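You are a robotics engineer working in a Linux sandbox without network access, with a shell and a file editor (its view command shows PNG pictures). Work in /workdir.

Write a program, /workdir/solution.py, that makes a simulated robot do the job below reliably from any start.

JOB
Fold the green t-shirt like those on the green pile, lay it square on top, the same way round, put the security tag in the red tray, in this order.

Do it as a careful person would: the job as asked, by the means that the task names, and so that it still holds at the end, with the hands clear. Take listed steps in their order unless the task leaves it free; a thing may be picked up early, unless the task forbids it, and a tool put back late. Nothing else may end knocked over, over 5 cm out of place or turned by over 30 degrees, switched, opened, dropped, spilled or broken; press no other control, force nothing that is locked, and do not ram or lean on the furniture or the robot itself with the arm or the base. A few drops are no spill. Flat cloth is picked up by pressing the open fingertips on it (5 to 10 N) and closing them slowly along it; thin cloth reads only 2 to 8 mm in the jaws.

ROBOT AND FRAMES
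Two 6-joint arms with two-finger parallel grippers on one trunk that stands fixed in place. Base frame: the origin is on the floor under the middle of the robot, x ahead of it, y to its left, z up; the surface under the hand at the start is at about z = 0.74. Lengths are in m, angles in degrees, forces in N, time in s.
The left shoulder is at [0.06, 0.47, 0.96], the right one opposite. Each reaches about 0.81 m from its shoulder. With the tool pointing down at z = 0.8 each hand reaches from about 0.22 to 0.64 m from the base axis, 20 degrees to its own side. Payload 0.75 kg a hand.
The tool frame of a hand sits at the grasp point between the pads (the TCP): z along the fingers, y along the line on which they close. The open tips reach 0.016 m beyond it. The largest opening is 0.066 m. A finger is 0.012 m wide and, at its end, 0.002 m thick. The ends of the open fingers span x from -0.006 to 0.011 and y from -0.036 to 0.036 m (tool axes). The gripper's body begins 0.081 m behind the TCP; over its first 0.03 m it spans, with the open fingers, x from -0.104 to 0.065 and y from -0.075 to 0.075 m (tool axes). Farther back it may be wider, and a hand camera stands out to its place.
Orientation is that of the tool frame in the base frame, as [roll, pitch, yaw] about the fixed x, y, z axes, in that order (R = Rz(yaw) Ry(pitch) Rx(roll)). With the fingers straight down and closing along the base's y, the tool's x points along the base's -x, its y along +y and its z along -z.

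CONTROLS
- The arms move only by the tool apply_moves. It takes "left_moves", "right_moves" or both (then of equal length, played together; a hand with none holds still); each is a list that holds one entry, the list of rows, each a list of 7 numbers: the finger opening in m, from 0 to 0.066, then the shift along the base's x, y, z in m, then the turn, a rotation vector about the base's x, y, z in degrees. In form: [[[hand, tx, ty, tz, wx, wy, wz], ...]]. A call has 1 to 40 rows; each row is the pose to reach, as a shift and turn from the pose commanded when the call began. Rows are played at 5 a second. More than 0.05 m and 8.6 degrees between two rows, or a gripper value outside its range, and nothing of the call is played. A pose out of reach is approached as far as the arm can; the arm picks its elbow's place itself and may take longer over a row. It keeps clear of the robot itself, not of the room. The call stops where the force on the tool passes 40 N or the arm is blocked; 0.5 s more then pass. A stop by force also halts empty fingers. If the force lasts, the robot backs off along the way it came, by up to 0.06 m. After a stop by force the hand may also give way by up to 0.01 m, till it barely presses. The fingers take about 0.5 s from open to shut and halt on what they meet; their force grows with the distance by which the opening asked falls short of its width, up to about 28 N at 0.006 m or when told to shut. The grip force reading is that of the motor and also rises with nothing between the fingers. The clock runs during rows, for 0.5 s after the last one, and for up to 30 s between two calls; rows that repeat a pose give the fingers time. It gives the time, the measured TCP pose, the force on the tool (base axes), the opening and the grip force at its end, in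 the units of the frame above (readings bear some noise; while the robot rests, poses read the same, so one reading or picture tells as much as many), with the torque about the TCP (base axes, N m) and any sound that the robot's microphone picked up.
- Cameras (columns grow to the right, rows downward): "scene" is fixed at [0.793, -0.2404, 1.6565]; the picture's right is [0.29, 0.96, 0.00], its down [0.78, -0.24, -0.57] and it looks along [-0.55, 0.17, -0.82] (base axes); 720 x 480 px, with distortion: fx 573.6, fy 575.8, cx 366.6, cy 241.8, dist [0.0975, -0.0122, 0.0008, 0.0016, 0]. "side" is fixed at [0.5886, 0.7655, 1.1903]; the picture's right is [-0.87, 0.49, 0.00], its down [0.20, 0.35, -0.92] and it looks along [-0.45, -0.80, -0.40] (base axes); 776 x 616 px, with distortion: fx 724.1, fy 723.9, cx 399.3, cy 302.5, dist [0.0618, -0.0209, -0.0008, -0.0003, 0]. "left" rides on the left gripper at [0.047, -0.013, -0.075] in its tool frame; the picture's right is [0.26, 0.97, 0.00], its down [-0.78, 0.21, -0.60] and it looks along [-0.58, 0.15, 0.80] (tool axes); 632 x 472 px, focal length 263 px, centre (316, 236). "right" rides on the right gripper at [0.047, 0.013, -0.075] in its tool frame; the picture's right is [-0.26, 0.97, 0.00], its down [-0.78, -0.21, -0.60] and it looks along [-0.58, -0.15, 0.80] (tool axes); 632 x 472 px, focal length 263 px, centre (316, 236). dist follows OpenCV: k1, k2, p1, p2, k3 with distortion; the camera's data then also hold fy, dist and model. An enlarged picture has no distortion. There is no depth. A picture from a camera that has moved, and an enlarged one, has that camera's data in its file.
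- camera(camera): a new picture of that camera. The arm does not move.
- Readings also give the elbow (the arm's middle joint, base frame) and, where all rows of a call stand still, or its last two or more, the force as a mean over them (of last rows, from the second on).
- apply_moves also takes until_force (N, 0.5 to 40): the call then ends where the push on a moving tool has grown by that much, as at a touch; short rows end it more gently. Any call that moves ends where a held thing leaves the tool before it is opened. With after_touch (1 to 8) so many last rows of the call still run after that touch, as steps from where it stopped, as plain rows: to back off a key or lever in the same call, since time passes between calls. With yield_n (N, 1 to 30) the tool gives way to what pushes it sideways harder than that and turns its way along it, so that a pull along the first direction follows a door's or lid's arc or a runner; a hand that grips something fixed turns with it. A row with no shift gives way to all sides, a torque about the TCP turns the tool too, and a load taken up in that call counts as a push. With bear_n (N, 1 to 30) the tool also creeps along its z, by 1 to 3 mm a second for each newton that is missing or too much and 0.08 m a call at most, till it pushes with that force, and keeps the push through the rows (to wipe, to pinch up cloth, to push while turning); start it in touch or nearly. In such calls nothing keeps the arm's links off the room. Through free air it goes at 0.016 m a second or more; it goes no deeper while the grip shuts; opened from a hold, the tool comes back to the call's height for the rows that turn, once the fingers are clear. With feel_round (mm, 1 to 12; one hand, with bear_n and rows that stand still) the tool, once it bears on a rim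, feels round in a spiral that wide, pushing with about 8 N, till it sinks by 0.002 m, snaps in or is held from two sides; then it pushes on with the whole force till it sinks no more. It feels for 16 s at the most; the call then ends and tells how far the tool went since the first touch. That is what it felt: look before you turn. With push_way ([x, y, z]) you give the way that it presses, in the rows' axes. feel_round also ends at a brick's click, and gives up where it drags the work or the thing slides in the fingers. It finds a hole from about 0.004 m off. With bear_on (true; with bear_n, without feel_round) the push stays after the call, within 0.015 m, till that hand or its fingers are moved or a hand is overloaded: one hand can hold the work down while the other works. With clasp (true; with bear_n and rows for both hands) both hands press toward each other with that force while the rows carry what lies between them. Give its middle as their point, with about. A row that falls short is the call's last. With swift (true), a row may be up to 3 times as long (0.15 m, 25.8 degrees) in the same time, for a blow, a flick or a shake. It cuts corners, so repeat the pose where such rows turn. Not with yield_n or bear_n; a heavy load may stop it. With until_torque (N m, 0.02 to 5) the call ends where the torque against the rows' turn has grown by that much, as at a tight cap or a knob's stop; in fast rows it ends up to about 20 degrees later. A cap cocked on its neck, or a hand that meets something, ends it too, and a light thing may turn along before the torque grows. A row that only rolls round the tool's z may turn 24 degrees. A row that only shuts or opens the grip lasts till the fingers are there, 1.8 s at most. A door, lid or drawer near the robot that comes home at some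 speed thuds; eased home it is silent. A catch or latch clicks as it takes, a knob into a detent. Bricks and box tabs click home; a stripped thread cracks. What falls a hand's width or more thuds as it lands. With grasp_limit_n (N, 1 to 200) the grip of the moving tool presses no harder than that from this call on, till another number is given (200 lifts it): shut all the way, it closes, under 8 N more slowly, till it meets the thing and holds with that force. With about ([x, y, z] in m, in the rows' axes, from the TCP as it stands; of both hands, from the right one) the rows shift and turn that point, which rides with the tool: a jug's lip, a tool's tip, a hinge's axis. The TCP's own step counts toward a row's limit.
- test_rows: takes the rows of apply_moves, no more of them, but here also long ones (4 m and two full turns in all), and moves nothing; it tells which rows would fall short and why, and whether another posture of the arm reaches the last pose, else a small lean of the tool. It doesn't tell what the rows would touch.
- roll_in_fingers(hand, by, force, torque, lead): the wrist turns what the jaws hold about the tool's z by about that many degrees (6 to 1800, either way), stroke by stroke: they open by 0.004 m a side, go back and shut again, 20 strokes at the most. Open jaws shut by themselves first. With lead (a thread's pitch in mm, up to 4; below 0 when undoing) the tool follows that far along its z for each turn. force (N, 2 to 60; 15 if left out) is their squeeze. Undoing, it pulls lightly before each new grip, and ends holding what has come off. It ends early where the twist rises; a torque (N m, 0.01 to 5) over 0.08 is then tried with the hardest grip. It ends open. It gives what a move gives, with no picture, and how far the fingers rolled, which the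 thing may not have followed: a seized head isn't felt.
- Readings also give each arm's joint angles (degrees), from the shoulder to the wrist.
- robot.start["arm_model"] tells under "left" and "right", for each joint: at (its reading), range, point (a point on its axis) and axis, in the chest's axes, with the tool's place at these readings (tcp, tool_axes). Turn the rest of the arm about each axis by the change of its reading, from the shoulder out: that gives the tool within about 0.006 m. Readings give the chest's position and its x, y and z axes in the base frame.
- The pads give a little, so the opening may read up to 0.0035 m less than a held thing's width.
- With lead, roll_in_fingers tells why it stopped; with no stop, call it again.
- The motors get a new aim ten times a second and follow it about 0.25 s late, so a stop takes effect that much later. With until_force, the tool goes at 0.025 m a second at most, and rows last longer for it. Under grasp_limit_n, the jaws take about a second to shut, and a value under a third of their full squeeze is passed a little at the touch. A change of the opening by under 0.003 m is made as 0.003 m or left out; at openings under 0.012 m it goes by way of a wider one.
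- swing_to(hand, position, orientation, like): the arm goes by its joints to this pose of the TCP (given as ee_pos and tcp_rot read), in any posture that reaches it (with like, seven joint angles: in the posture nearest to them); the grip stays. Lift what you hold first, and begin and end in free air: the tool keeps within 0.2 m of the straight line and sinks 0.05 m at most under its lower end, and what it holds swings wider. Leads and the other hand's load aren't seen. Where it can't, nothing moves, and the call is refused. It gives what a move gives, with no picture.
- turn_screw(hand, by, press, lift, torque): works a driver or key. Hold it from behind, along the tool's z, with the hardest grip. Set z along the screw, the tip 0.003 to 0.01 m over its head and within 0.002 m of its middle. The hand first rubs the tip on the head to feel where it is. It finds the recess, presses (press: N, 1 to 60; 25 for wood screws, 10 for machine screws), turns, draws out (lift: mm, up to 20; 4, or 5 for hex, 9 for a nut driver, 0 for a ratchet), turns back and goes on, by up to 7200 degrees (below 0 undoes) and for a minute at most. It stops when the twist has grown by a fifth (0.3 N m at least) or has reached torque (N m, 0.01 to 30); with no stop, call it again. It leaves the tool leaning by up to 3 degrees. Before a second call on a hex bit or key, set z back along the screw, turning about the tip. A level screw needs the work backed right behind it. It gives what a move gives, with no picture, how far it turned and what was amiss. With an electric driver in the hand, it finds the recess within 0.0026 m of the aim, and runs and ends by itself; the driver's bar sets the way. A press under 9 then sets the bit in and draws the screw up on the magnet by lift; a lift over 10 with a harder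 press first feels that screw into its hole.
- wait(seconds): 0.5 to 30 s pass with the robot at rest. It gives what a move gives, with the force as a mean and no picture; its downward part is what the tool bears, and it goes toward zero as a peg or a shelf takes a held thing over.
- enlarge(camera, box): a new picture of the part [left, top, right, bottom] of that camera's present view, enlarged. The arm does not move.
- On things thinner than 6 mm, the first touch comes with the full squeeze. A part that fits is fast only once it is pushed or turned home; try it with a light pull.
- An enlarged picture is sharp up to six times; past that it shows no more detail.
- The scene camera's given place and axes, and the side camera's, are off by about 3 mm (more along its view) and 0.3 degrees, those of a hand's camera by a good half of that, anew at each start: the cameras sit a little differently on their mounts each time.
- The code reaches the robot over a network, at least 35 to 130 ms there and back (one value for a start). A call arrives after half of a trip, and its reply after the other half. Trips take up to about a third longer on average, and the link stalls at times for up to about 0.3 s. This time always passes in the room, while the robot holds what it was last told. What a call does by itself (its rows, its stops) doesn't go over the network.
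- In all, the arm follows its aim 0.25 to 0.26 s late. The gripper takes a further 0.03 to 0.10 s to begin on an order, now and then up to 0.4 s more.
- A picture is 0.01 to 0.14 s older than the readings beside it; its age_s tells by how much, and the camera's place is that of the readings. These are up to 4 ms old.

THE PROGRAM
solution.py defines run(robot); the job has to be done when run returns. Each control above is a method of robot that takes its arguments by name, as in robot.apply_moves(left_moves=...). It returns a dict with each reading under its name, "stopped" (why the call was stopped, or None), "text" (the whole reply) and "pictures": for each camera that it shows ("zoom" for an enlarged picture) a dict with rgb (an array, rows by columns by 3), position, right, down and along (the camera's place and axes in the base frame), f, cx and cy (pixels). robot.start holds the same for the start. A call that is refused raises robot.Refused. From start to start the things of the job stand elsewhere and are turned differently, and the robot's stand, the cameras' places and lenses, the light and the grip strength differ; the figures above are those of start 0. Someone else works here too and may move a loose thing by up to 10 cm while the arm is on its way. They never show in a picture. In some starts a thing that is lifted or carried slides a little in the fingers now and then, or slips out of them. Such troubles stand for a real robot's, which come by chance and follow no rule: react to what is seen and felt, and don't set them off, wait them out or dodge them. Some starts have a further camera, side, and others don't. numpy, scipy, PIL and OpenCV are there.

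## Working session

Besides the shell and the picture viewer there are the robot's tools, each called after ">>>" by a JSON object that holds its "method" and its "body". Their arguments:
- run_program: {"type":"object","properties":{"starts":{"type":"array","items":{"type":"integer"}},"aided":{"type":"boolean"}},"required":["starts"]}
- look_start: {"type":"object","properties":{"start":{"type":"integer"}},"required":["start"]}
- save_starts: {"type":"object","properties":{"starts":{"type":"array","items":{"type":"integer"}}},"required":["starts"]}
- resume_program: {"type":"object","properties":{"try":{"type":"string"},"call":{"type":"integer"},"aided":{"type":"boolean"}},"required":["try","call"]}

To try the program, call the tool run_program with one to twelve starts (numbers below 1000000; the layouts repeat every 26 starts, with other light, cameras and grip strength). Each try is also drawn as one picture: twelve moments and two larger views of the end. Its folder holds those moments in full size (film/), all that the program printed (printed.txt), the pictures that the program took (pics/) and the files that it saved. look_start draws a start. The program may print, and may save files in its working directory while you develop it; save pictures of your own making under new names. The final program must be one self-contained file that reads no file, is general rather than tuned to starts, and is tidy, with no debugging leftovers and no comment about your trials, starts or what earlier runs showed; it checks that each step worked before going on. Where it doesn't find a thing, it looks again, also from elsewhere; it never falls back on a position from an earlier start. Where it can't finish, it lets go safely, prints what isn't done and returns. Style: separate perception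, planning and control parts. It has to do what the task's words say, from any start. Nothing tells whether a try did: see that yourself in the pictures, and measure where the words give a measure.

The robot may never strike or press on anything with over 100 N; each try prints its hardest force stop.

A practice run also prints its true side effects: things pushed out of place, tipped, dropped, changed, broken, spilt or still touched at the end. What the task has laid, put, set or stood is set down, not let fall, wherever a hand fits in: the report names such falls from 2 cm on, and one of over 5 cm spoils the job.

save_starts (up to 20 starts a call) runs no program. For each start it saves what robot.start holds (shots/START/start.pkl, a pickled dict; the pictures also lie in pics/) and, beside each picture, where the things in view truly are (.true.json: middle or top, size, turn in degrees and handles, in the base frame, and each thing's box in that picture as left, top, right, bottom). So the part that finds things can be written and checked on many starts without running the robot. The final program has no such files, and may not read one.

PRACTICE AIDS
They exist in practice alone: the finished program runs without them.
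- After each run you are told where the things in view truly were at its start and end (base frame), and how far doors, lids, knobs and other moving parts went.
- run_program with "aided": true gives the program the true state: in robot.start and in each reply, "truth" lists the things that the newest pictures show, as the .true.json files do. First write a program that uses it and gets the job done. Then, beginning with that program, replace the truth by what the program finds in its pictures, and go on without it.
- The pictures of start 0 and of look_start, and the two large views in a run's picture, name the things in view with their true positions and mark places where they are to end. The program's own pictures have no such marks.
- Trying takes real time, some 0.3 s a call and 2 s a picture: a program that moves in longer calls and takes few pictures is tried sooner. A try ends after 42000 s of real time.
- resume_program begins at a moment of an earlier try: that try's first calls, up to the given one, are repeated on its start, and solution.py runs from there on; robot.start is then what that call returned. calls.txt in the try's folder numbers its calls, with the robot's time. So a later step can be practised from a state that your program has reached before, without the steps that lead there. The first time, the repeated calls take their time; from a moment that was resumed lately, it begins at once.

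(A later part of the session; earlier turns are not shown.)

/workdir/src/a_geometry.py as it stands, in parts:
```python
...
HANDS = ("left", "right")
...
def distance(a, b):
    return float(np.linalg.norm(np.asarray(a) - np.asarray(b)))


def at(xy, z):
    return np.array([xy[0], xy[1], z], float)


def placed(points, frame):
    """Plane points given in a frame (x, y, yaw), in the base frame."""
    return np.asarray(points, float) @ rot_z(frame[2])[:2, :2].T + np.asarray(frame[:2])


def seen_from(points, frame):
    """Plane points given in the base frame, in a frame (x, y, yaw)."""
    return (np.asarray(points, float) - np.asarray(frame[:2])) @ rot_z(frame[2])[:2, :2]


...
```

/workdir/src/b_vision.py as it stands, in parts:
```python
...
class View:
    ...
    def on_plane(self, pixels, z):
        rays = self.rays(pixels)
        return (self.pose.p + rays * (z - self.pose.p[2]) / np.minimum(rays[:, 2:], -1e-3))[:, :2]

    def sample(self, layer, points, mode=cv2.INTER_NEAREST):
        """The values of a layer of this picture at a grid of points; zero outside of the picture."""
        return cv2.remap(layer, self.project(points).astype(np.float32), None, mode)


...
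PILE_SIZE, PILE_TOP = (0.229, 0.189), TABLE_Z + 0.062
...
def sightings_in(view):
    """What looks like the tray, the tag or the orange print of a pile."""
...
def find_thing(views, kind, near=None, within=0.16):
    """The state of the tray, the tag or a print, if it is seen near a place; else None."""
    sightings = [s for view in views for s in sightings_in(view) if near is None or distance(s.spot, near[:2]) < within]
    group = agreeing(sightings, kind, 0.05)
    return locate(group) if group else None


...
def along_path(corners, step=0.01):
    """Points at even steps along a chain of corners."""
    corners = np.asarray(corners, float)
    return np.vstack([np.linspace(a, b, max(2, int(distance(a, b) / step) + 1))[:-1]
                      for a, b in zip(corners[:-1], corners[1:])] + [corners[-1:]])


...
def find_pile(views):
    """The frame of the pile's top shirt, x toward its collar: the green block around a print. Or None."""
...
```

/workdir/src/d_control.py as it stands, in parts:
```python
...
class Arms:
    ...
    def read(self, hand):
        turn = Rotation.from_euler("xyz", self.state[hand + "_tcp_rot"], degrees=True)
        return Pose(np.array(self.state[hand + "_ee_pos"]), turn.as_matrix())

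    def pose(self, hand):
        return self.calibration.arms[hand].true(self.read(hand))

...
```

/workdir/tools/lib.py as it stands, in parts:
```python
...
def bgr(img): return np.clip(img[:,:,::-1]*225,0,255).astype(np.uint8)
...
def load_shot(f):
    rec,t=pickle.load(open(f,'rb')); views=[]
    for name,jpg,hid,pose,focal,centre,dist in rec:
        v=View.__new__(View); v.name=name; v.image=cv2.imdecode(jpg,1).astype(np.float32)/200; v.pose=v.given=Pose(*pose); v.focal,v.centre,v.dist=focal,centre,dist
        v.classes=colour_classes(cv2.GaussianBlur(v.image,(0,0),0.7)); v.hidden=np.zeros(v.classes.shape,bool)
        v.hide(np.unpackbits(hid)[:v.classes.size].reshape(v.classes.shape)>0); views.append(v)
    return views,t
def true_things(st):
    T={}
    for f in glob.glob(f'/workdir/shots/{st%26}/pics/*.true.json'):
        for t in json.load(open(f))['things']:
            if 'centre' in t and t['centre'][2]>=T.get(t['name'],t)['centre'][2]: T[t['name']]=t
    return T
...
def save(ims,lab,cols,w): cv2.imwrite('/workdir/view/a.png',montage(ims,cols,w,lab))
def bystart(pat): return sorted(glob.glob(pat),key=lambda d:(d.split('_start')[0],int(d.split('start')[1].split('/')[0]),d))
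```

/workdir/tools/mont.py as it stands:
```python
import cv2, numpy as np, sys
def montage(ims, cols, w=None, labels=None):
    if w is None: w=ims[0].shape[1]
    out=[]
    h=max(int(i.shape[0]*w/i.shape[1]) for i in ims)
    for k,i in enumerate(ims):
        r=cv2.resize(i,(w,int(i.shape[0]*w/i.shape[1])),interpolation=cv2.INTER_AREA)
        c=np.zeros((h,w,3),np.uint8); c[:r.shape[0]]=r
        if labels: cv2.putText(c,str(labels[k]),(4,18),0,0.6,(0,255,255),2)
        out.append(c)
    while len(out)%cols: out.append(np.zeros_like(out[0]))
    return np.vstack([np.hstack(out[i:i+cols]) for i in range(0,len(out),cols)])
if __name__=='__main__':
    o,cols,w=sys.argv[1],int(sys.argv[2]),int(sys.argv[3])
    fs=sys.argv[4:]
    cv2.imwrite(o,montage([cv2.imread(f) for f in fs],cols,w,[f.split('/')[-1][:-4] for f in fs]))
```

```bash
cd /workdir; for f in dev/top.py dev/dbg.py dev/hooks.py dev/x1.py dev/resume.py dev/e7.py tools/build.py tools/res.py tools/seq.py tools/mock.py tools/lib.py; do echo "#### $f"; cat $f; done; ls runs | tail -30
```

```text
#### dev/top.py
def top_picture(views, z):
    """The plane at height z seen from above, each cell from the view that shows it best."""
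    points = map_points(z)
    picture, best = np.zeros(MAP_SHAPE + (3,), np.float32), np.zeros(MAP_SHAPE, np.float32)
    for view in views:
        clear = view.sample((~view.hidden).astype(np.uint8), points)
        sight = np.linalg.norm(points - view.pose.p, axis=2)
        merit = clear * view.focal[0] ** 0.5 * (view.pose.p[2] - z) ** 2 / sight ** 3
        better = merit > best
        picture[better], best[better] = view.sample(view.image, points, cv2.INTER_LINEAR)[better], merit[better]
    return picture


#### dev/dbg.py
import pickle, time
np.set_printoptions(precision=3, suppress=True, linewidth=200)
class Spy:
    def __init__(s,robot):
        s.r=robot; s.start=robot.start; s.Refused=robot.Refused; s.n=0; s.truth=robot.start.get('truth'); s.t0=time.time(); s.time=robot.start.get('time_s',0)
    def __getattr__(s,name):
        def f(**k):
            r=getattr(s.r,name)(**k); s.n+=1
            if r.get('truth'): s.truth=r['truth']
            s.time=r.get('time_s',s.time); s.last=r
            if name=='apply_moves' and not r.get('stopped') and any(w in r['text'] for w in ('short','reach','ended')): trace('NOTE',r['text'][:330].replace('\n',' | '))
            if r.get('stopped'): trace('STOP',name,r['stopped'])
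            return r
        return f
    def shirt(s):
        for t in s.truth or []:
            if t['name']=='green t-shirt': s._s=t
        return getattr(s,'_s',None)
SPY=None
def trace(*a):
    with open('trace.txt','a') as f: print(f'[{SPY.n} {SPY.time:.0f}s {time.time()-SPY.t0:.0f}r]',*a,file=f)
def spy(robot):
    global SPY; SPY=Spy(robot); return SPY
def state(tag,arms):
    t=SPY.shirt()
    trace(tag,*[f"{h[0]}{arms.tip(h)} w{arms.width(h)*1000:.1f}/{arms.state[h+'_gripper_force']:.0f} Fz{arms.state[h+'_wrist_force'][2]}" for h in HANDS],
      *(['\n      own',*t['own_corners'],'neck',t['neck'],'open',t['lies_open'],'top',t['top_z']] if t else []))
def bgr(img): return np.clip(img[:,:,::-1]*225,0,255).astype(np.uint8)
def upright(m): return np.ascontiguousarray(m[::-1,::-1])
def px(p): c=cells_of(p); return (int(round(MAP_SHAPE[1]-1-c[1])),int(round(MAP_SHAPE[0]-1-c[0])))
NSHOT=[0]
def shot(tag,views,marks=(),lines=(),z=TABLE_Z+0.005):
    im=upright(bgr(top_picture([v for v in views if v.name in HANDS] or views,z))).copy(); t=SPY.shirt()
    if t:
        for i,c in enumerate(t['own_corners']+[t['neck']]): cv2.putText(im,'0123n'[i],np.array(px(c[:2]))+[-4,4],0,0.4,(255,0,255),1)
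    for m in marks: cv2.circle(im,px(m[:2]),4,(0,0,255),1)
    for l in lines: cv2.polylines(im,[np.array([px(p) for p in l])],True,(255,0,0),1)
    NSHOT[0]+=1; name=f'm{SPY.n:03d}_{tag}'
    cv2.imwrite(name+'.png',im)
    pickle.dump(([(v.name,cv2.imencode('.jpg',np.clip(v.image*200,0,255).astype(np.uint8),[1,97,cv2.IMWRITE_JPEG_SAMPLING_FACTOR,cv2.IMWRITE_JPEG_SAMPLING_FACTOR_444])[1],np.packbits(v.hidden),tuple(v.pose),v.focal,v.centre,v.dist) for v in views],t),open(name+'.pkl','wb'))

LAYOUTS={0: [0.485, 0.009], 1: [0.404, 0.125], 2: [0.466, -0.165], 3: [0.411, -0.118], 4: [0.431, -0.163], 5: [0.514, -0.091], 6: [0.47, 0.168], 7: [0.425, -0.086], 8: [0.489, 0.224], 9: [0.513, -0.209], 10: [0.393, 0.035], 11: [0.515, -0.09], 12: [0.549, 0.164], 13: [0.483, -0.13], 14: [0.418, -0.068], 15: [0.604, -0.102], 16: [0.461, 0.154], 17: [0.553, -0.184], 18: [0.373, 0.032], 19: [0.457, -0.089], 20: [0.509, 0.153], 21: [0.495, 0.029], 22: [0.429, -0.072], 23: [0.485, -0.194], 24: [0.452, 0.067], 25: [0.445, 0.061]}
def layout(): 
    c=SPY.shirt()['centre'][:2]; return min(LAYOUTS,key=lambda k:distance(LAYOUTS[k],c))
#### dev/hooks.py
import traceback
def _wrap(cls,name,before=None,after=None):
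    if not hasattr(cls,name): return
    f=getattr(cls,name)
    def g(self,*a,**k):
        if before: before(self,*a,**k)
        r=f(self,*a,**k)
        if after: after(self,r,*a,**k)
        return r
    setattr(cls,name,g)
STAGE=['start']
def _stage(n): 
    def b(self,*a,**k): STAGE[0]=n; trace('==',n)
    return b
for _n,_t in (('fetch','fetch'),('stretch','stretch'),('lay_by_hem','flat'),('fold_sides','side'),('fold_half','half'),('turn_round','turn'),('lay_on_pile','drape'),('move_tray','tray'),('move_tag','tag')): _wrap(Job,_n,before=_stage(_t))
def _cl(self,r,views):
    shot(STAGE[0]+('1' if len(views)==1 else ''),views,lines=[r.outline[::3]] if r else []); state('seen',self.arms)
def truths(tag):
    if SPY.truth: trace(tag,[(t['name'][:6],np.round(t['centre'],3).tolist(),t.get('yaw')) for t in SPY.truth if 'centre' in t and t['name'] in('folded green t-shirt','red tray','security tag')])
_wrap(Job,'cloth_in',after=_cl)
_wrap(Job,'survey',after=lambda s,r: trace('cal',round(s.calibration.error,2),'edges',round(s.table.near,3),round(s.table.left,3),'place',s.table.spread,'pile',s.pile,'tray',s.tray,'tag',s.tag))
_wrap(Hands,'pinch',before=lambda s,p,o: trace('pinch',*[f'{q.hand} {q.spot} {q.yaw:.0f} {q.lean:.0f}' for q in p]),after=lambda s,r,*a: state('pinched '+str(r),s.arms))
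_wrap(Hands,'carry',after=lambda s,r,*a,**k: state('carried',s.arms))
_wrap(Hands,'slide',before=lambda s,*a: trace('slide',*a),after=lambda s,r,*a,**k: state('slid',s.arms))
_wrap(Hands,'grasp',after=lambda s,r,*a,**k: state('grasped',s.arms))
_wrap(Hands,'set_down',after=lambda s,r,*a,**k: state('set',s.arms))
_wrap(Job,'find',after=lambda s,r,k,*a: (trace('found',k,r),truths('  true')))
_wrap(Job,'look_at_pile',after=lambda s,r: (trace('pile',s.pile),truths('  true')))
_wrap(Job,'check_stack',after=lambda s,r:(shot('onpile',r,lines=[rectangle(*PILE_SIZE,s.pile)],z=PILE_TOP+0.02),trace('stackat',s.pile),state('onpile',s.arms),truths('  true'),trace('  shirt',SPY.shirt()),[s.eyes.view(n) for n in s.eyes.fixed]))
_wrap(Job,'hanging',after=lambda s,r:[s.eyes.view(n) for n in s.eyes.fixed])
_wrap(Cloth,'fit',after=lambda s,r,*a,**k: trace('fit',r,'share',round(s.share(placed(SHIRT_OUTLINE,r)),3)))
_wrap(Cloth,'box',after=lambda s,r,*a,**k: trace('box',*r))
_wrap(Cloth,'strip',after=lambda s,r,*a,**k: trace('strip',r[0],np.round(r[1][::2],3)))
_wrap(Cloth,'still_in',after=lambda s,r,*a,**k: r or trace('MOVED?'))
JOB=[None]
_wrap(Job,'__init__',after=lambda s,r,*a: JOB.__setitem__(0,s))
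_run=run
def run(robot):
    robot=spy(robot)
    try: _run(robot)
    except Exception: trace(traceback.format_exc()); print(traceback.format_exc()[-300:])
def _dump(name):
    def b(J,*a,**k):
        d={k_:v for k_,v in J.__dict__.items() if k_ in('pile','tray','tag','pile_home','tray_home')}
        pickle.dump(dict(job=d,arms={h:J.calibration.arms[h].values for h in HANDS},mounts=J.calibration.mounts,edges=(J.table.near,J.table.left),
            fingers={h:np.packbits(m) for h,m in J.eyes.fingers.items()},aim={h:tuple(J.arms.aim[h]) for h in HANDS},grip=J.arms.grip,yaw=J.hands.yaw,mask=np.packbits(J.cloth.mask),args=a,state={k_:v for k_,v in J.arms.state.items() if k_!='pictures'}),open(f's{SPY.n:03d}_{name}.st','wb'))
    return b
for _n in ('fold_sides','fold_half','turn_round','lay_on_pile'): _wrap(Job,_n,before=_dump(_n))
#### dev/x1.py
def experiment(J,package,size):
    self=J
    self.pile=np.array([0.427,-0.116,-10.0]) if self.table.near<0.3 else np.array([0.478,-0.153,14.0])
    goal=np.array([0.39,0.105 if self.table.near<0.3 else 0.085])
    self.hands.slide(package, goal, TABLE_Z + 0.012)
    package,size=self.look(goal).box(package[2])
    spots = end_spots(self.cloth, package, 0.05, 1, 0.01)
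    self.take(lambda cloth: pinch_pair({hand: placed(spots[hand], package) for hand in HANDS}, package[2]), 0.044)
    middle, half = (spots["left"] + spots["right"]) / 2, (spots["left"][1] - spots["right"][1]) / 2
    length = size[0] / 2 + middle[0]
    high = PILE_TOP + length + 0.02
    lift = [(package, middle[0] - u * length, middle[1], TABLE_Z + z * length) for u, z in ((0.02, 0.2), (0.15, 0.65), (0.4, 1.0))]
    end = -PILE_SIZE[0] / 2 + 0.02
    foot = PILE_SIZE[0] / 2 + 0.04
    low = TABLE_Z + length + 0.005
    self.carry_pair(lift+[(package, middle[0] - 0.3 * length, middle[1], high),(self.pile, foot, 0.0, high),(self.pile, foot, 0.0, low)], half, 0.14); snap(J)
    self.carry_pair([(self.pile, 0.05, 0.0, low-0.005)], half, 0.1); snap(J)
    self.carry_pair([(self.pile, -0.03, 0.0, PILE_TOP+0.1)], half, 0.1); snap(J)
    self.carry_pair([(self.pile, end+0.012, 0.0, PILE_TOP+0.04),(self.pile, end, 0.0, PILE_TOP+0.012)], half, 0.1); snap(J)
    self.hands.release(-0.012 * direction(self.pile[2]), 0.03)
    self.check_stack(); snap(J)
#### dev/resume.py
def revive(robot):
    robot.start=dict(robot.start); r=robot.wait(seconds=0.5)
    key=min(STATES,key=lambda k:sum(distance(STATES[k]['state'][h+'_ee_pos'],r[h+'_ee_pos']) for h in HANDS)); d=STATES[key]
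    robot.start=dict(r,pictures={'scene':0})
    J=Job(robot); J.__dict__.update(d['job']); J.calibration.mounts=d['mounts']
    for h in HANDS:
        J.calibration.arms[h]=ArmErrors(h,d['arms'][h]); J.arms.aim[h]=Pose(*d['aim'][h]); J.eyes.fingers[h]=np.unpackbits(d['fingers'][h])[:472*632].reshape(472,632)>0
    J.arms.grip=d['grip']; J.hands.yaw=d['yaw']; J.table=Table(*d['edges'])
    J.cloth=Cloth(np.unpackbits(d['mask'])[:MAP_SHAPE[0]*MAP_SHAPE[1]].reshape(MAP_SHAPE)>0,False)
    trace('resumed',key,'place',J.table.spread,'pile',J.pile); return J,d['args']
def snap(J):
    for n in ('scene','side'):
        try: J.eyes.robot.camera(camera=n)
        except Exception: pass
def run(robot):
    robot=spy(robot)
    try:
        J,args=revive(robot)
        try: experiment(J,*args)
        except Trouble as t: J.hands.let_go(); print('Not done',t)
    except Exception: trace(traceback.format_exc()); print(traceback.format_exc()[-300:])
#### dev/e7.py
VAR={0:(0.02,0.15,0.0),14:(0.0,0.15,0.0),7:(0.02,0.12,0.015),22:(0.0,0.12,0.015),16:(0.02,0.17,-0.015),2:(0.02,0.17,-0.015),
 23:(0.03,0.15,0.0),12:(0.02,0.15,0.0),18:(0.02,0.15,0.015),21:(0.03,0.12,0.0),25:(0.0,0.15,-0.015),8:(0.02,0.15,0.0)}
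def _var(J,r):
    global HEM_PULL,HALF_RISE,DRAPE_BACK
    lay=layout(); HEM_PULL,HALF_RISE,DRAPE_BACK=VAR.get(lay,VAR[0]); trace('variant',lay,HEM_PULL,HALF_RISE,DRAPE_BACK)
_wrap(Job,'survey',after=_var)
#### tools/build.py
import sys,glob
s=''.join(open(f).read() for f in sorted(glob.glob('/workdir/src/*.py')))
for f in sys.argv[1:]: s+='\n\n'+open(f).read()
open('/workdir/solution.py','w').write(s); compile(s,'solution.py','exec')
#### tools/res.py
"""res.py state.st [state.st ...] -> dev/state.py (embedded job states for resume_program)"""
import sys,base64,zlib,pickle
S={f:pickle.load(open(f,'rb')) for f in sys.argv[1:]}
open('/workdir/dev/state.py','w').write('import base64,zlib\nSTATES=pickle.loads(zlib.decompress(base64.b64decode(%r)))\n'%base64.b64encode(zlib.compress(pickle.dumps(S))))
#### tools/seq.py
"""seq.py run[,run] [w] [tags] : one row of top views per start"""
import sys; exec(open('/workdir/tools/lib.py').read())
import fnmatch
w=int(sys.argv[2]) if len(sys.argv)>2 else 170; tags=sys.argv[3].split(',') if len(sys.argv)>3 else ['*']
rows=[]
for d in sum([bystart(f'/workdir/runs/{r}'+('' if 'start' in r else '_*')) for r in sys.argv[1].split(',')],[]):
    tr=open(d+'/trace.txt').read(); y0=float(tr.split('place [')[1].split()[1]); pl=[float(x) for x in tr.split('pile [')[1].split(']')[0].split()]; row=[]
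    for f in sorted(glob.glob(d+'/m*.png')):
        tag=f.split('/')[-1][5:-4]
        if tag=='start' or not any(fnmatch.fnmatch(tag,t) for t in tags): continue
        im=cv2.imread(f); im=crop(im,pl[0]-.2,pl[0]+.2,pl[1]-.2,pl[1]+.2) if 'pile' in tag else crop(im,0.2,0.78,y0-0.29,y0+0.29)
        im=cv2.resize(im,(w,w),interpolation=cv2.INTER_AREA); cv2.putText(im,d.split('start')[-1]+' '+f.split('/')[-1][1:-4],(2,12),0,0.4,(0,0,200),1); row.append(im)
    if row: rows.append(row)
n=min(max(map(len,rows)),1900//w); out=[]
for r in rows:
    for k in range(0,len(r),n): out.append(np.hstack(r[k:k+n]+[np.zeros((w,w,3),np.uint8)]*(n-len(r[k:k+n]))))
cv2.imwrite('/workdir/view/a.png',np.vstack(out))
#### tools/mock.py
"""Plays solution.py on an ideal robot with canned pictures: catches Python errors and row limits."""
import pickle,sys,os,json,glob,numpy as np
from scipy.spatial.transform import Rotation as Ro
st=int(sys.argv[1]) if len(sys.argv)>1 else 0
G={}; exec(compile(open('/workdir/solution.py').read(),'solution.py','exec'),G)
rec,T=pickle.load(open(glob.glob(f'/workdir/runs/006_start{st}/survey.pkl')[0],'rb'))
class M:
    class Refused(Exception): pass
    def __init__(s):
        s.start=pickle.load(open(f'/workdir/shots/{st}/start.pkl','rb')); s.s={k:v for k,v in s.start.items() if k!='pictures'}; s.rec=list(rec); s.t=0
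        s.truth=json.load(open(f'/workdir/shots/{st}/pics/000_scene.true.json'))['things']; s.start['truth']=s.truth; s.last={}
    def camera(s,camera):
        for i,r in enumerate(s.rec):
            if r[0]==camera: s.last[camera]=s.rec.pop(i)[1]; break
        else:
            if camera in ('left','right'): return {'pictures':{camera:s.render(camera)},'truth':s.truth}
        return {'pictures':{camera:s.last.get(camera,s.start['pictures'].get(camera))},'truth':s.truth}
    def render(s,h): return s.start['pictures'][h]
    stage=None; held=False; n=0; moved=False; rel=0; rstage=None
    def apply_moves(s,**k):
        n=set()
        if s.rstage!=G['STAGE'][0]: s.rstage=G['STAGE'][0]; s.rel=0
        if 'bear_n' in k: s.rel+=1; s.moved=True
        for h in ('left','right'):
            if h+'_moves' in k:
                rows=np.array(k[h+'_moves'][0]); n.add(len(rows)); assert 1<=len(rows)<=40
                P=np.vstack([np.zeros(3),rows[:,1:4]]); R=Ro.from_rotvec(np.vstack([np.zeros(3),rows[:,4:]]),degrees=True)
                assert np.linalg.norm(np.diff(P,axis=0),axis=1).max()<=0.05 and np.degrees((R[1:]*R[:-1].inv()).magnitude()).max()<=8.6 and 0<=rows[:,0].min() and rows[:,0].max()<=0.066
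                p0=np.array(s.s[h+'_ee_pos']); R0=Ro.from_euler('xyz',s.s[h+'_tcp_rot'],degrees=True)
                bad=[(i,round(G['leeway'](h,G['Pose'](p0+P[i],(R[i]*R0).as_matrix())))) for i in range(1,len(P))]; bad=[b for b in bad if b[1]<-1]
                if bad: print('reach',G['STAGE'][0],h,(p0+P[-1]).round(2),bad[:6])
                s.s[h+'_ee_pos']=list(p0+P[-1]); s.s[h+'_tcp_rot']=list((R[-1]*R0).as_euler('xyz',degrees=True)); s.s[h+'_width']=max(rows[-1,0],0.044 if G['STAGE'][0]=='tag' else 0.004); s.s[h+'_gripper_force']=28*(rows[-1,0]==0)
        assert len(n)==1; s.t+=0.2*n.pop()+0.6
        return dict(s.s,stopped=None,time_s=s.t,text='')
    def wait(s,seconds): s.t+=seconds; return dict(s.s,stopped=None,time_s=s.t,text='')
Job=G['Job']; placed=G['placed']; bh=G['both_halves']; H=G['HALF_SHIRT']; _ci=Job.cloth_in; CNT={}
def cloth_in(J,views):
    st_=G['STAGE'][0]; P=J.table.spread; n=CNT[st_]=CNT.get(st_,0)+1
    if st_=='start': return _ci(J,views)
    fo=np.array([(-0.014,0),(0,0.045),(-0.03,0.088),(-0.43,0.088),(-0.43,0)]); pk=bh(np.maximum(fo,[-0.225,-1]))+[0.114,0]
    if st_=='fetch': poly=np.array([(0.07,0.1),(0.03,0.1),(-0.05,0.1),(-0.1,-0.05),(0.05,-0.1),(0.05,0.06)])+[0.45,-0.05]
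    elif st_ in('stretch','line') and len(views)==1: poly=np.array([(0.48,0.27),(0.56,0.06),(0.42,-0.12),(0.4,0.06)])+[0,P[1]]
    elif st_=='stretch': poly=bh(np.array([(0.62,0.24),(0.54,0.2),(0.54,0.157),(0.33,0.157)]))+[0,P[1]]
    elif st_=='flat': poly=placed(bh(H),P)
    elif st_=='side': poly=placed([np.vstack([np.vstack([fo[:3],[(-0.25,0.088),(-0.43,0.15)],fo[4:]]),H[::-1]*[1,-1]]),np.vstack([fo,H[::-1]*[1,-1]]),bh(fo)][min(n-1,2)],P+[max(0,J.table.near+0.02-P[0]+0.43)*(n>2),0,0])
    elif st_=='half': poly=placed(pk,P-[0.114,0,0])
    else: poly=placed(pk,J.table.turning)
    return G['Cloth'](G['region'](poly),False)
Job.cloth_in=cloth_in; Job.find=lambda J,k,near,v=():near; Job.look_at_pile=lambda J:None; G['Cloth'].still_in=lambda *a:True
if 'MOCK' in os.environ: exec(os.environ['MOCK'])
os.makedirs('/tmp/mock',exist_ok=True); os.chdir('/tmp/mock'); os.system('rm -f /tmp/mock/*'); m=M(); G['run'](m); print('ok',m.t)
#### tools/lib.py
import glob,sys,pickle,json
sys.path.insert(0,'/workdir/tools')
from mont import montage
for _f in sorted(glob.glob('/workdir/src/*.py')): exec(compile(open(_f).read(),_f,'exec'))
exec(open('/workdir/dev/top.py').read())
np.set_printoptions(precision=3,suppress=True,linewidth=200)
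def bgr(img): return np.clip(img[:,:,::-1]*225,0,255).astype(np.uint8)
def upright(m): return np.ascontiguousarray(m[::-1,::-1])   # robot at the bottom, its left on the left
def px(p): c=cells_of(p); return (int(round(MAP_SHAPE[1]-1-c[1])),int(round(MAP_SHAPE[0]-1-c[0])))
class _R:
    def __init__(s,start): s.start=start
def load_survey(d):
    rec,T=pickle.load(open(d+'/survey.pkl','rb')); st=int(d.split('start')[-1]); s0=pickle.load(open(f'/workdir/shots/{st%26}/start.pkl','rb'))
    cal=Calibration(); eyes=Eyes(_R(s0),None,cal)
    views=[View(n,p,Pose(*r) if r else None) for n,p,r in rec]
    eyes.learn_fingers(views); return views,cal,eyes,T
def load_shot(f):
    rec,t=pickle.load(open(f,'rb')); views=[]
    for name,jpg,hid,pose,focal,centre,dist in rec:
        v=View.__new__(View); v.name=name; v.image=cv2.imdecode(jpg,1).astype(np.float32)/200; v.pose=v.given=Pose(*pose); v.focal,v.centre,v.dist=focal,centre,dist
        v.classes=colour_classes(cv2.GaussianBlur(v.image,(0,0),0.7)); v.hidden=np.zeros(v.classes.shape,bool)
        v.hide(np.unpackbits(hid)[:v.classes.size].reshape(v.classes.shape)>0); views.append(v)
    return views,t
def true_things(st):
    T={}
    for f in glob.glob(f'/workdir/shots/{st%26}/pics/*.true.json'):
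        for t in json.load(open(f))['things']:
            if 'centre' in t and t['centre'][2]>=T.get(t['name'],t)['centre'][2]: T[t['name']]=t
    return T
def canvas(views,z=TABLE_Z+0.004): return upright(bgr(top_picture([v for v in views if v.name in HANDS] or views,z))).copy()
def draw(im,pts,col=(0,0,255),close=True): cv2.polylines(im,[np.array([px(p) for p in pts])],close,col,1)
def dot(im,p,col=(0,0,255)): cv2.circle(im,px(p[:2]),3,col,-1)
def crop(im,x0,x1,y0,y1):
    r=lambda x:max(0,469-int((x-0.08)/0.002)); c=lambda y:max(0,859-int((y+0.9)/0.002)); return im[r(x1):r(x0),c(y1):c(y0)]
def save(ims,lab,cols,w): cv2.imwrite('/workdir/view/a.png',montage(ims,cols,w,lab))
def bystart(pat): return sorted(glob.glob(pat),key=lambda d:(d.split('_start')[0],int(d.split('start')[1].split('/')[0]),d))
011_start0
011_start12
011_start14
011_start16
011_start18
011_start2
011_start21
011_start22
011_start23
011_start25
011_start7
011_start8
012_start0
013_start0
013_start12
013_start14
013_start16
013_start18
013_start2
013_start21
013_start22
013_start23
013_start25
013_start7
013_start8
014_start12
015_start8
016_start8
017_start8
018_start12
```

```bash
cd /workdir; ls runs/013_start0 | head -60; grep -n -A14 "== fold_half" runs/013_start0/trace.txt | cut -c1-420; cat runs/013_start0/calls.txt | sed -n 105,125p | cut -c1-250; sed -n 1,200p src/b_vision.py | sed -n 200,215p; grep -n "free.sum" -A9 src/b_vision.py
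```

```text
calls.txt
film
film.png
m023_start.pkl
m023_start.png
m036_stretch1.pkl
m036_stretch1.png
m048_stretch.pkl
m048_stretch.png
m061_flat.pkl
m061_flat.png
m073_side.pkl
m073_side.png
m085_side.pkl
m085_side.png
m097_side.pkl
m097_side.png
m109_side.pkl
m109_side.png
m122_half.pkl
m122_half.png
m132_turn.pkl
m132_turn.png
m142_turn.pkl
m142_turn.png
m164_drape.pkl
m164_drape.png
m176_drape.pkl
m176_drape.png
m188_drape.pkl
m188_drape.png
pics
printed.txt
s061_fold_sides.st
s109_fold_half.st
s122_turn_round.st
s152_lay_on_pile.st
solution.py
trace.txt
105 163.2 s camera
106 163.3 s camera
107 164.9 s apply_moves
108 165.0 s camera
109 165.0 s camera
110 168.2 s apply_moves
111 168.4 s camera
112 168.5 s camera
113 169.9 s apply_moves
114 176.9 s apply_moves
115 178.2 s apply_moves
116 180.8 s apply_moves
117 182.8 s apply_moves
118 182.9 s camera
119 183.0 s camera
120 184.6 s apply_moves
121 184.6 s camera
122 184.7 s camera
123 189.2 s apply_moves
124 190.6 s apply_moves
125 193.6 s apply_moves
    pixels = np.argwhere(blob)[:, ::-1].astype(float)
209:    if free.sum() < (len(RIM) if whole else 5):
210-        return None, 0.0
211-    area = cv2.contourArea(cv2.convexHull(spots.astype(np.float32)))
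212-    return Sighting(view, kind, spot, pixels.mean(0), RIM[free], extents.max(0)[free] + 0.3), area
213-
214-
215-def sightings_in(view):
216-    """What looks like the tray, the tag or the orange print of a pile."""
217-    found = []
218-    for blob in blobs(closed(view.classes == RED, 2), 150)[:4]:
```

```bash
cd /workdir; for s in 0 2 7 8 12 14 16 18 21 22 23 25; do echo "-- $s"; grep -E "^\[[0-9]+ .*\] (cal|STOP|NOTE)" runs/013_start$s/trace.txt | cut -c1-230 | head -8; tail -1 runs/013_start$s/trace.txt | cut -c1-60; done
```

```text
-- 0
[23 16s 63r] cal 0.32 edges 0.23 0.59 place [0.695 0.015 0.   ] pile [ 0.515 -0.396 11.   ] tray [ 0.338  0.315 14.925] tag [ 0.305 -0.448  4.069]
      own [0.464, 0.312, 0.742] [0.513, 0.269, 0.754] [0.312
-- 2
[23 17s 69r] cal 0.37 edges 0.276 0.398 place [ 0.718 -0.012  0.   ] pile [  0.571  -0.528 -16.   ] tray [ 0.493  0.146 30.637] tag [ 0.325 -0.431  5.24 ]
[179 315s 1473r] STOP apply_moves stopped in row 18 (left hand): the arm was blocked (arm near the other arm); the commanded pose is now the measured one
[179 315s 1473r] STOP apply_moves stopped in row 18 (left ha
-- 7
[23 16s 65r] cal 0.32 edges 0.228 0.494 place [0.695 0.015 0.   ] pile [ 0.496 -0.465 17.   ] tray [0.399 0.282 8.412] tag [ 0.277 -0.295  4.384]
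[217 354s 1547r]   true [('securi', [0.357, 0.002, 0.751], 2
-- 8
[23 16s 62r] cal 0.46 edges 0.276 0.742 place [0.718 0.015 0.   ] pile [  0.534  -0.171 -12.   ] tray [ 0.501  0.408 22.223] tag [  0.48   -0.379 -27.78 ]
      own [0.332, 0.179, 0.745] [0.34, 0.047, 0.749] [0.412,
-- 12
[23 17s 64r] cal 0.26 edges 0.32 0.692 place [0.7   0.015 0.   ] pile [ 0.55  -0.336 19.   ] tray [  0.46    0.419 -14.985] tag [ 0.455 -0.17   8.192]
[205 340s 1628r] STOP apply_moves stopped in row 2 (right hand): the held thing left the tool; the commanded pose is now the measured one
[205 340s 1628r] STOP apply_moves stopped in row 2 (right ha
-- 14
[23 16s 61r] cal 0.35 edges 0.24 0.49 place [0.695 0.015 0.   ] pile [ 0.546 -0.501 11.   ] tray [ 0.387  0.197 38.053] tag [ 0.355 -0.376 59.266]
      own [0.51, 0.285, 0.745] [0.522, 0.241, 0.751] [0.31, 
-- 16
[23 17s 68r] cal 1.04 edges 0.232 0.692 place [0.695 0.015 0.   ] pile [  0.423  -0.181 -13.   ] tray [  0.383   0.366 -26.77 ] tag [  0.348  -0.375 -13.92 ]
[155 264s 1151r] STOP apply_moves stopped in row 13 (left hand): the arm was blocked (arm near the other arm); the commanded pose is now the measured one
[155 264s 1151r] STOP apply_moves stopped in row 13 (left ha
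-- 18
[23 16s 55r] cal 0.43 edges 0.232 0.544 place [0.695 0.015 0.   ] pile [ 0.393 -0.45   7.   ] tray [  0.451   0.273 141.808] tag [ 0.311 -0.277  9.246]
      own [0.4, 0.301, 0.746] [0.479, 0.286, 0.759] [0.32, 0
-- 21
[23 16s 65r] cal 0.4 edges 0.24 0.592 place [0.695 0.015 0.   ] pile [  0.567  -0.385 -27.   ] tray [ 0.341  0.284 16.425] tag [ 0.351 -0.248 84.014]
[38 53s 91r] STOP apply_moves stopped in row 7 (right hand): the held thing left the tool; the commanded pose is now the measured one
[38 53s 91r] STOP apply_moves stopped in row 7 (right hand):
-- 22
[23 16s 62r] cal 0.62 edges 0.23 0.49 place [0.695 0.015 0.   ] pile [ 0.581 -0.389 -6.   ] tray [  0.497   0.247 -16.779] tag [   0.395   -0.484 -348.844]
[240 411s 2009r]   true [('securi', [0.35, -0.002, 0.751], 1
-- 23
[23 18s 66r] cal 0.31 edges 0.23 0.392 place [ 0.695 -0.018  0.   ] pile [ 0.544 -0.499 -8.   ] tray [  0.351   0.056 -17.089] tag [  0.297  -0.435 -13.2  ]
      own [0.252, -0.107, 0.75] [0.27, 0.034, 0.759] [0.571,
-- 25
[23 16s 66r] cal 0.46 edges 0.234 0.588 place [0.695 0.015 0.   ] pile [  0.522  -0.434 -30.   ] tray [ 0.389  0.254 35.769] tag [  0.316  -0.343 -41.14 ]
      own [0.419, -0.02, 0.755] [0.399, -0.041, 0.759] [0.34
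```

```bash
cd /workdir; sed -n '/== half/,/== turn/p' runs/013_start0/trace.txt | cut -c1-330; sed -n '/== half/,/== turn/p' runs/013_start7/trace.txt | cut -c1-330; grep -h NOTE runs/*/trace.txt | cut -c1-400 | head; sed -n '/== tag/,$p' runs/013_start22/trace.txt | cut -c1-260 | tail -14
```

```text
[109 165s 816r] == half
[109 165s 816r] strip [0.695 0.027 0.151] [0.169 0.173 0.175 0.181 0.183 0.184 0.185 0.185 0.181]
[112 168s 819r] pinch left [0.267 0.092 0.74 ] -90 20 right [ 0.265 -0.045  0.74 ] 90 20
[114 177s 905r] pinched True l[0.268 0.093 0.747] w8.3/4 Fz10.0 r[ 0.267 -0.044  0.749] w3.6/18 Fz9.3 
      own [0.259, -0.02, 0.767] [0.258, 0.066, 0.753] [0.572, -0.022, 0.747] [0.572, -0.047, 0.769] neck [0.672, 0.021, 0.742] open 0.54 top 0.786
[115 178s 922r] carried l[0.26  0.092 0.748] w3.0/23 Fz2.5 r[ 0.267 -0.044  0.749] w3.6/18 Fz9.2 
      own [0.259, -0.02, 0.768] [0.255, 0.062, 0.753] [0.569, -0.021, 0.747] [0.569, -0.046, 0.769] neck [0.669, 0.021, 0.742] open 0.54 top 0.786
[122 185s 957r] seen l[0.474 0.216 1.107] w66.0/0 Fz-5.5 r[ 0.476 -0.166  1.105] w65.7/0 Fz-5.7 
      own [0.258, -0.021, 0.757] [0.255, 0.063, 0.752] [0.57, -0.021, 0.747] [0.569, -0.046, 0.769] neck [0.669, 0.021, 0.742] open 0.54 top 0.786
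[122 185s 957r] box [0.463 0.023 0.151] [0.422 0.194]
[122 185s 957r] == turn
[121 194s 873r] == half
[121 194s 873r] strip [ 0.678 -0.026 -7.845] [0.186 0.193 0.193 0.195 0.19  0.179 0.168 0.156 0.156]
[124 197s 876r] MOVED?
[130 202s 882r] seen l[0.476 0.194 1.103] w66.0/0 Fz7.3 r[ 0.477 -0.187  1.103] w66.0/0 Fz5.9 
      own [0.264, -0.001, 0.77] [0.275, 0.065, 0.762] [0.562, -0.007, 0.761] [0.575, -0.06, 0.756] neck [0.668, -0.017, 0.755] open 0.52 top 0.775
[133 205s 885r] pinch left [0.276 0.079 0.74 ] -98 30 right [ 0.27  -0.033  0.74 ] 82 30
[135 210s 926r] pinched True l[0.278 0.079 0.75 ] w3.6/26 Fz9.4 r[ 0.272 -0.03   0.751] w2.7/21 Fz10.4 
      own [0.26, 0.0, 0.768] [0.281, 0.076, 0.771] [0.556, -0.006, 0.761] [0.571, -0.058, 0.756] neck [0.662, -0.012, 0.755] open 0.51 top 0.775
[136 216s 990r] carried l[0.642 0.031 0.761] w3.3/25 Fz4.7 r[ 0.628 -0.076  0.76 ] w2.4/21 Fz5.8 
      own [0.641, -0.04, 0.756] [0.637, 0.031, 0.774] [0.567, -0.01, 0.757] [0.582, -0.054, 0.752] neck [0.664, -0.008, 0.754] open 0.27 top 0.785
[143 221s 1025r] seen l[0.565 0.181 1.109] w66.0/0 Fz4.8 r[ 0.563 -0.201  1.111] w65.4/0 Fz-5.2 
      own [0.636, -0.038, 0.755] [0.692, 0.027, 0.747] [0.562, -0.009, 0.755] [0.575, -0.053, 0.753] neck [0.661, -0.01, 0.752] open 0.28 top 0.785
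[143 221s 1025r] box [  0.57   -0.013 -11.845] [0.211 0.216]
[143 221s 1025r] == turn
[30 324s 325r] NOTE time_s: 323.7 | left_ee_pos: [0.4735, 0.0315, 1.103] | left_tcp_rot: [158.3, 15.8, 79.6] | left_wrist_force: [-2.4, 2.2, 0.6] | left_wrist_torque: [-0.21, -0.09, 0.03] | left_width: 0.066 | left_gripper_force: 0.1 | left_joint angles: [47.0, 46.1, 0.0, 12.5, -1.1, 94.8, -50.6] | left_elbow: [0.2351, 0.2819, 1.1251] | left hand out of reach, appro
[226 388s 1992r] == tag
[228 390s 1994r] found tag [ 0.395 -0.486 -2.15 ]
[228 390s 1994r]   true [('securi', [0.399, -0.483, 0.751], 101.0), ('folded', [0.566, -0.354, 0.792], -101.0), ('folded', [0.568, -0.369, 0.771], -99.0), ('folded', [0.574, -0.363, 0.75], -102.0), ('red tr', [0.494, 0.25, 0.755], -107.0)]
[230 394s 1996r] grasped l[0.34  0.398 1.067] w65.6/0 Fz2.1 r[ 0.397 -0.487  0.744] w44.4/13 Fz3.6 
      own [0.545, -0.141, 0.768] [0.625, -0.199, 0.749] [0.527, -0.405, 0.812] [0.588, -0.191, 0.746] neck [0.646, -0.409, 0.804] open 0.37 top 0.845
[231 398s 2000r] carried l[0.34  0.398 1.067] w65.6/0 Fz2.8 r[ 0.349 -0.001  0.78 ] w44.4/13 Fz2.3 
      own [0.545, -0.141, 0.768] [0.625, -0.199, 0.749] [0.527, -0.405, 0.812] [0.588, -0.191, 0.746] neck [0.646, -0.409, 0.804] open 0.37 top 0.845
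[234 402s 2003r] set l[0.34  0.398 1.067] w65.6/0 Fz2.0 r[ 0.345 -0.008  0.783] w60.4/0 Fz-5.5 
      own [0.545, -0.141, 0.768] [0.625, -0.199, 0.749] [0.527, -0.405, 0.812] [0.588, -0.191, 0.746] neck [0.646, -0.409, 0.804] open 0.37 top 0.845
[238 408s 2007r] found tray [  0.488   0.248 -16.162]
[238 408s 2007r]   true [('securi', [0.35, -0.002, 0.751], 161.0), ('red tr', [0.494, 0.25, 0.755], -107.0), ('folded', [0.566, -0.354, 0.792], -101.0), ('folded', [0.568, -0.369, 0.771], -99.0), ('folded', [0.574, -0.363, 0.75], -102.0)]
[238 408s 2007r] == tag
[240 411s 2009r] found tag [ 0.346 -0.005 -1.753]
[240 411s 2009r]   true [('securi', [0.35, -0.002, 0.751], 161.0), ('red tr', [0.494, 0.25, 0.755], -107.0), ('folded', [0.566, -0.354, 0.792], -101.0), ('folded', [0.568, -0.369, 0.771], -99.0), ('folded', [0.574, -0.363, 0.75], -102.0)]
```

```bash
cd /workdir; cat > /tmp/v.py <<'E'
exec(open('/workdir/tools/lib.py').read())
ims=[];lab=[]
for d,f,z in (('013_start0','m023_start',PILE_TOP),('013_start7','m023_start',PILE_TOP),('018_start12',None,PILE_TOP+0.02)):
    f=glob.glob(f'/workdir/runs/{d}/{f}.pkl' if f else f'/workdir/runs/{d}/m*onpile.pkl')[0]
    views,t=load_shot(f)
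    T=true_things(int(d.split('start')[1])); c=T['folded green t-shirt']['centre'] if z==PILE_TOP else (0.478,-0.153)
    print(T['folded green t-shirt'])
    best=min([v for v in views if v.name in HANDS],key=lambda v:distance(v.pose.p,at(c,1.0)))
    g=np.indices((400,400)).transpose(1,2,0)[::-1,::-1]*0.00075-0.15+np.array(c[:2])
    im=best.sample(best.image,np.dstack([g,np.full((400,400),z)]),cv2.INTER_LINEAR); ims.append(bgr(im)); lab.append(d)
save(ims,lab,3,400)
E
python3 /tmp/v.py
```

```text
{'name': 'folded green t-shirt', 'centre': [0.516, -0.397, 0.792], 'size': [0.189, 0.229, 0.021], 'yaw': -78.0, 'tilt': 0, 'foot_top_z': [0.782, 0.802]}
{'name': 'folded green t-shirt', 'centre': [0.5, -0.465, 0.792], 'size': [0.189, 0.229, 0.021], 'yaw': -74.0, 'tilt': 0, 'foot_top_z': [0.782, 0.802]}
{'name': 'folded green t-shirt', 'centre': [0.554, -0.339, 0.792], 'size': [0.189, 0.229, 0.021], 'yaw': -72.0, 'tilt': 0, 'foot_top_z': [0.782, 0.802]}
```

View /workdir/view/a.png

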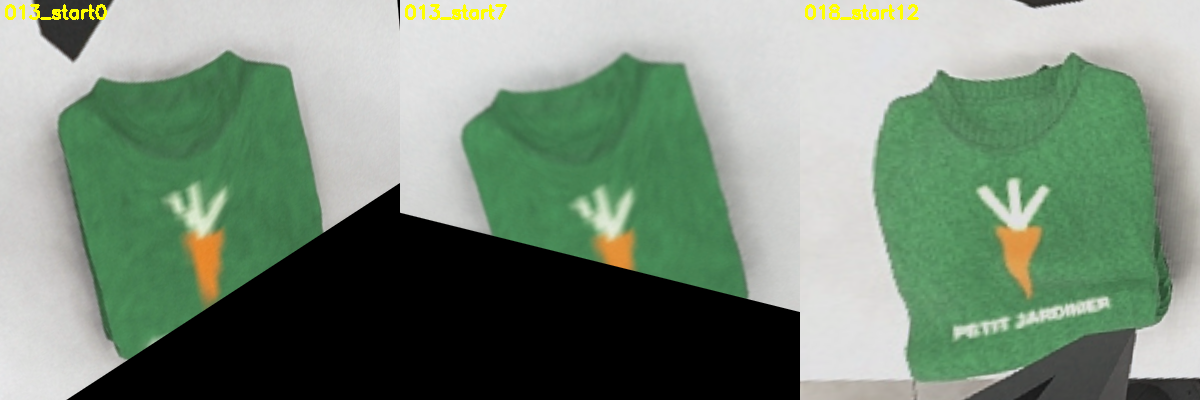

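```bash
cd /workdir; mkdir -p old/src013; cp src/*.py old/src013/; cat > /tmp/v.py <<'E'
exec(open('/workdir/tools/lib.py').read())
PALE_PRINT = np.vstack([along_path([(0.022, 0.0), tip], 0.004) for tip in ((0.05, 0.0), (0.046, 0.021), (0.046, -0.021))]
                       + [along_path([(-0.048, -0.055), (-0.048, 0.055)], 0.005)])
def print_yaw(views, spot, guess, within=20.0):
    yaws = guess + np.arange(-within, within + 0.1, 0.5)
    scores = np.zeros(len(yaws))
    for view in views:
        for seen in [s for s in sightings_in(view) if s.kind == "green print" and distance(s.spot, spot[:2]) < 0.05]:
            centre = view.on_plane(seen.pixel, spot[2])[0]
            points = np.array([[at(p, spot[2]) for p in placed(PALE_PRINT, (*centre, yaw))] for yaw in yaws])
            pale = cv2.GaussianBlur(view.image.min(2)*~view.hidden, (0, 0), 1.5)
            scores += view.sample(pale, points, cv2.INTER_LINEAR).mean(1)
    return yaws[np.argmax(scores)],scores
for d in bystart('/workdir/runs/013_*'):
    views,t=load_shot(glob.glob(d+'/m023_start.pkl')[0]); T=true_things(int(d.split('start')[1]))['folded green t-shirt']
    views=[v for v in views if v.name in HANDS]
    p=find_pile(views); s=find_thing(views,'green print',p); y,sc=print_yaw(views,s,p[2])
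    tr=np.r_[T['centre'][:2],T['yaw']+90]
    print(d[-7:],tr,'outline',p-tr,'print',seen_from(s[:2],tr),round(s[2],3),y-tr[2],round(sc.max()/np.median(sc),2))
views,t=load_shot(glob.glob('/workdir/runs/018_start12/m*onpile.pkl')[0]); s=find_thing(views,'green print'); print(s,print_yaw(views,s,14)[0],t)
E
python3 /tmp/v.py; grep -A3 stackat runs/018_start12/trace.txt | cut -c1-400
```

```text
_start0 [ 0.516 -0.397 12.   ] outline [-0.001  0.001 -1.   ] print [-0.048  0.002] 0.796 -1.0 1.18
_start2 [  0.567  -0.529 -16.   ] outline [0.004 0.001 0.   ] print [-0.041  0.002] 0.794 -0.5 1.17
_start7 [ 0.5   -0.465 16.   ] outline [-0.004 -0.001  0.   ] print [-0.049  0.   ] 0.795 -1.0 1.14
_start8 [ 0.531 -0.17  -9.   ] outline [ 0.003 -0.001 -3.   ] print [-0.043  0.002] 0.796 -1.0 1.15
start12 [ 0.554 -0.339 18.   ] outline [-0.004  0.003  1.   ] print [-0.048  0.003] 0.795 -0.5 1.18
start14 [ 0.541 -0.498 11.   ] outline [ 0.005 -0.003  0.   ] print [-0.043 -0.003] 0.798 -1.5 1.21
start16 [  0.422  -0.182 -11.   ] outline [ 0.001  0.001 -2.   ] print [-0.045  0.002] 0.797 -2.0 1.15
start18 [ 0.395 -0.454  6.   ] outline [-0.002  0.004  1.   ] print [-0.047  0.003] 0.796 0.0 1.18
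start21 [  0.557  -0.39  -25.   ] outline [ 0.01   0.005 -2.   ] print [-0.039  0.01 ] 0.796 -1.0 1.2
start22 [ 0.583 -0.388 -5.   ] outline [-0.002 -0.001 -1.   ] print [-0.047 -0.001] 0.795 -1.0 1.19
start23 [ 0.541 -0.501 -8.   ] outline [0.003 0.002 0.   ] print [-0.044  0.003] 0.797 -1.0 1.2
start25 [  0.524  -0.429 -28.   ] outline [-0.002 -0.005 -2.   ] print [-0.045 -0.003] 0.797 -1.0 1.19
[ 0.44  -0.17   0.826] 8.5 {'name': 'green t-shirt', 'centre': [0.458, -0.162, 0.814], 'corners': [[0.347, -0.089, 0.813], [0.389, -0.273, 0.822], [0.577, -0.246, 0.8], [0.559, -0.062, 0.811]], 'top_z': 0.836, 'own_corners': [[0.523, -0.111, 0.809], [0.577, -0.229, 0.795], [0.477, -0.141, 0.819], [0.498, -0.084, 0.821]], 'lies_open': 0.3, 'neck': [0.577, -0.148, 0.804]}
[35 326s 328r] stackat [ 0.478 -0.153 14.   ]
[35 326s 328r] onpile l[0.481 0.032 1.1  ] w66.0/0 Fz8.5 r[ 0.485 -0.346  1.106] w65.7/0 Fz6.0 
      own [0.523, -0.111, 0.809] [0.577, -0.229, 0.795] [0.477, -0.141, 0.819] [0.498, -0.084, 0.821] neck [0.577, -0.148, 0.804] open 0.3 top 0.836
[35 326s 328r]   true [('securi', [0.368, -0.385, 0.751], 5.0), ('folded', [0.474, -0.145, 0.792], -78.0), ('folded', [0.485, -0.155, 0.771], -76.0), ('folded', [0.489, -0.147, 0.75], -79.0)]
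```

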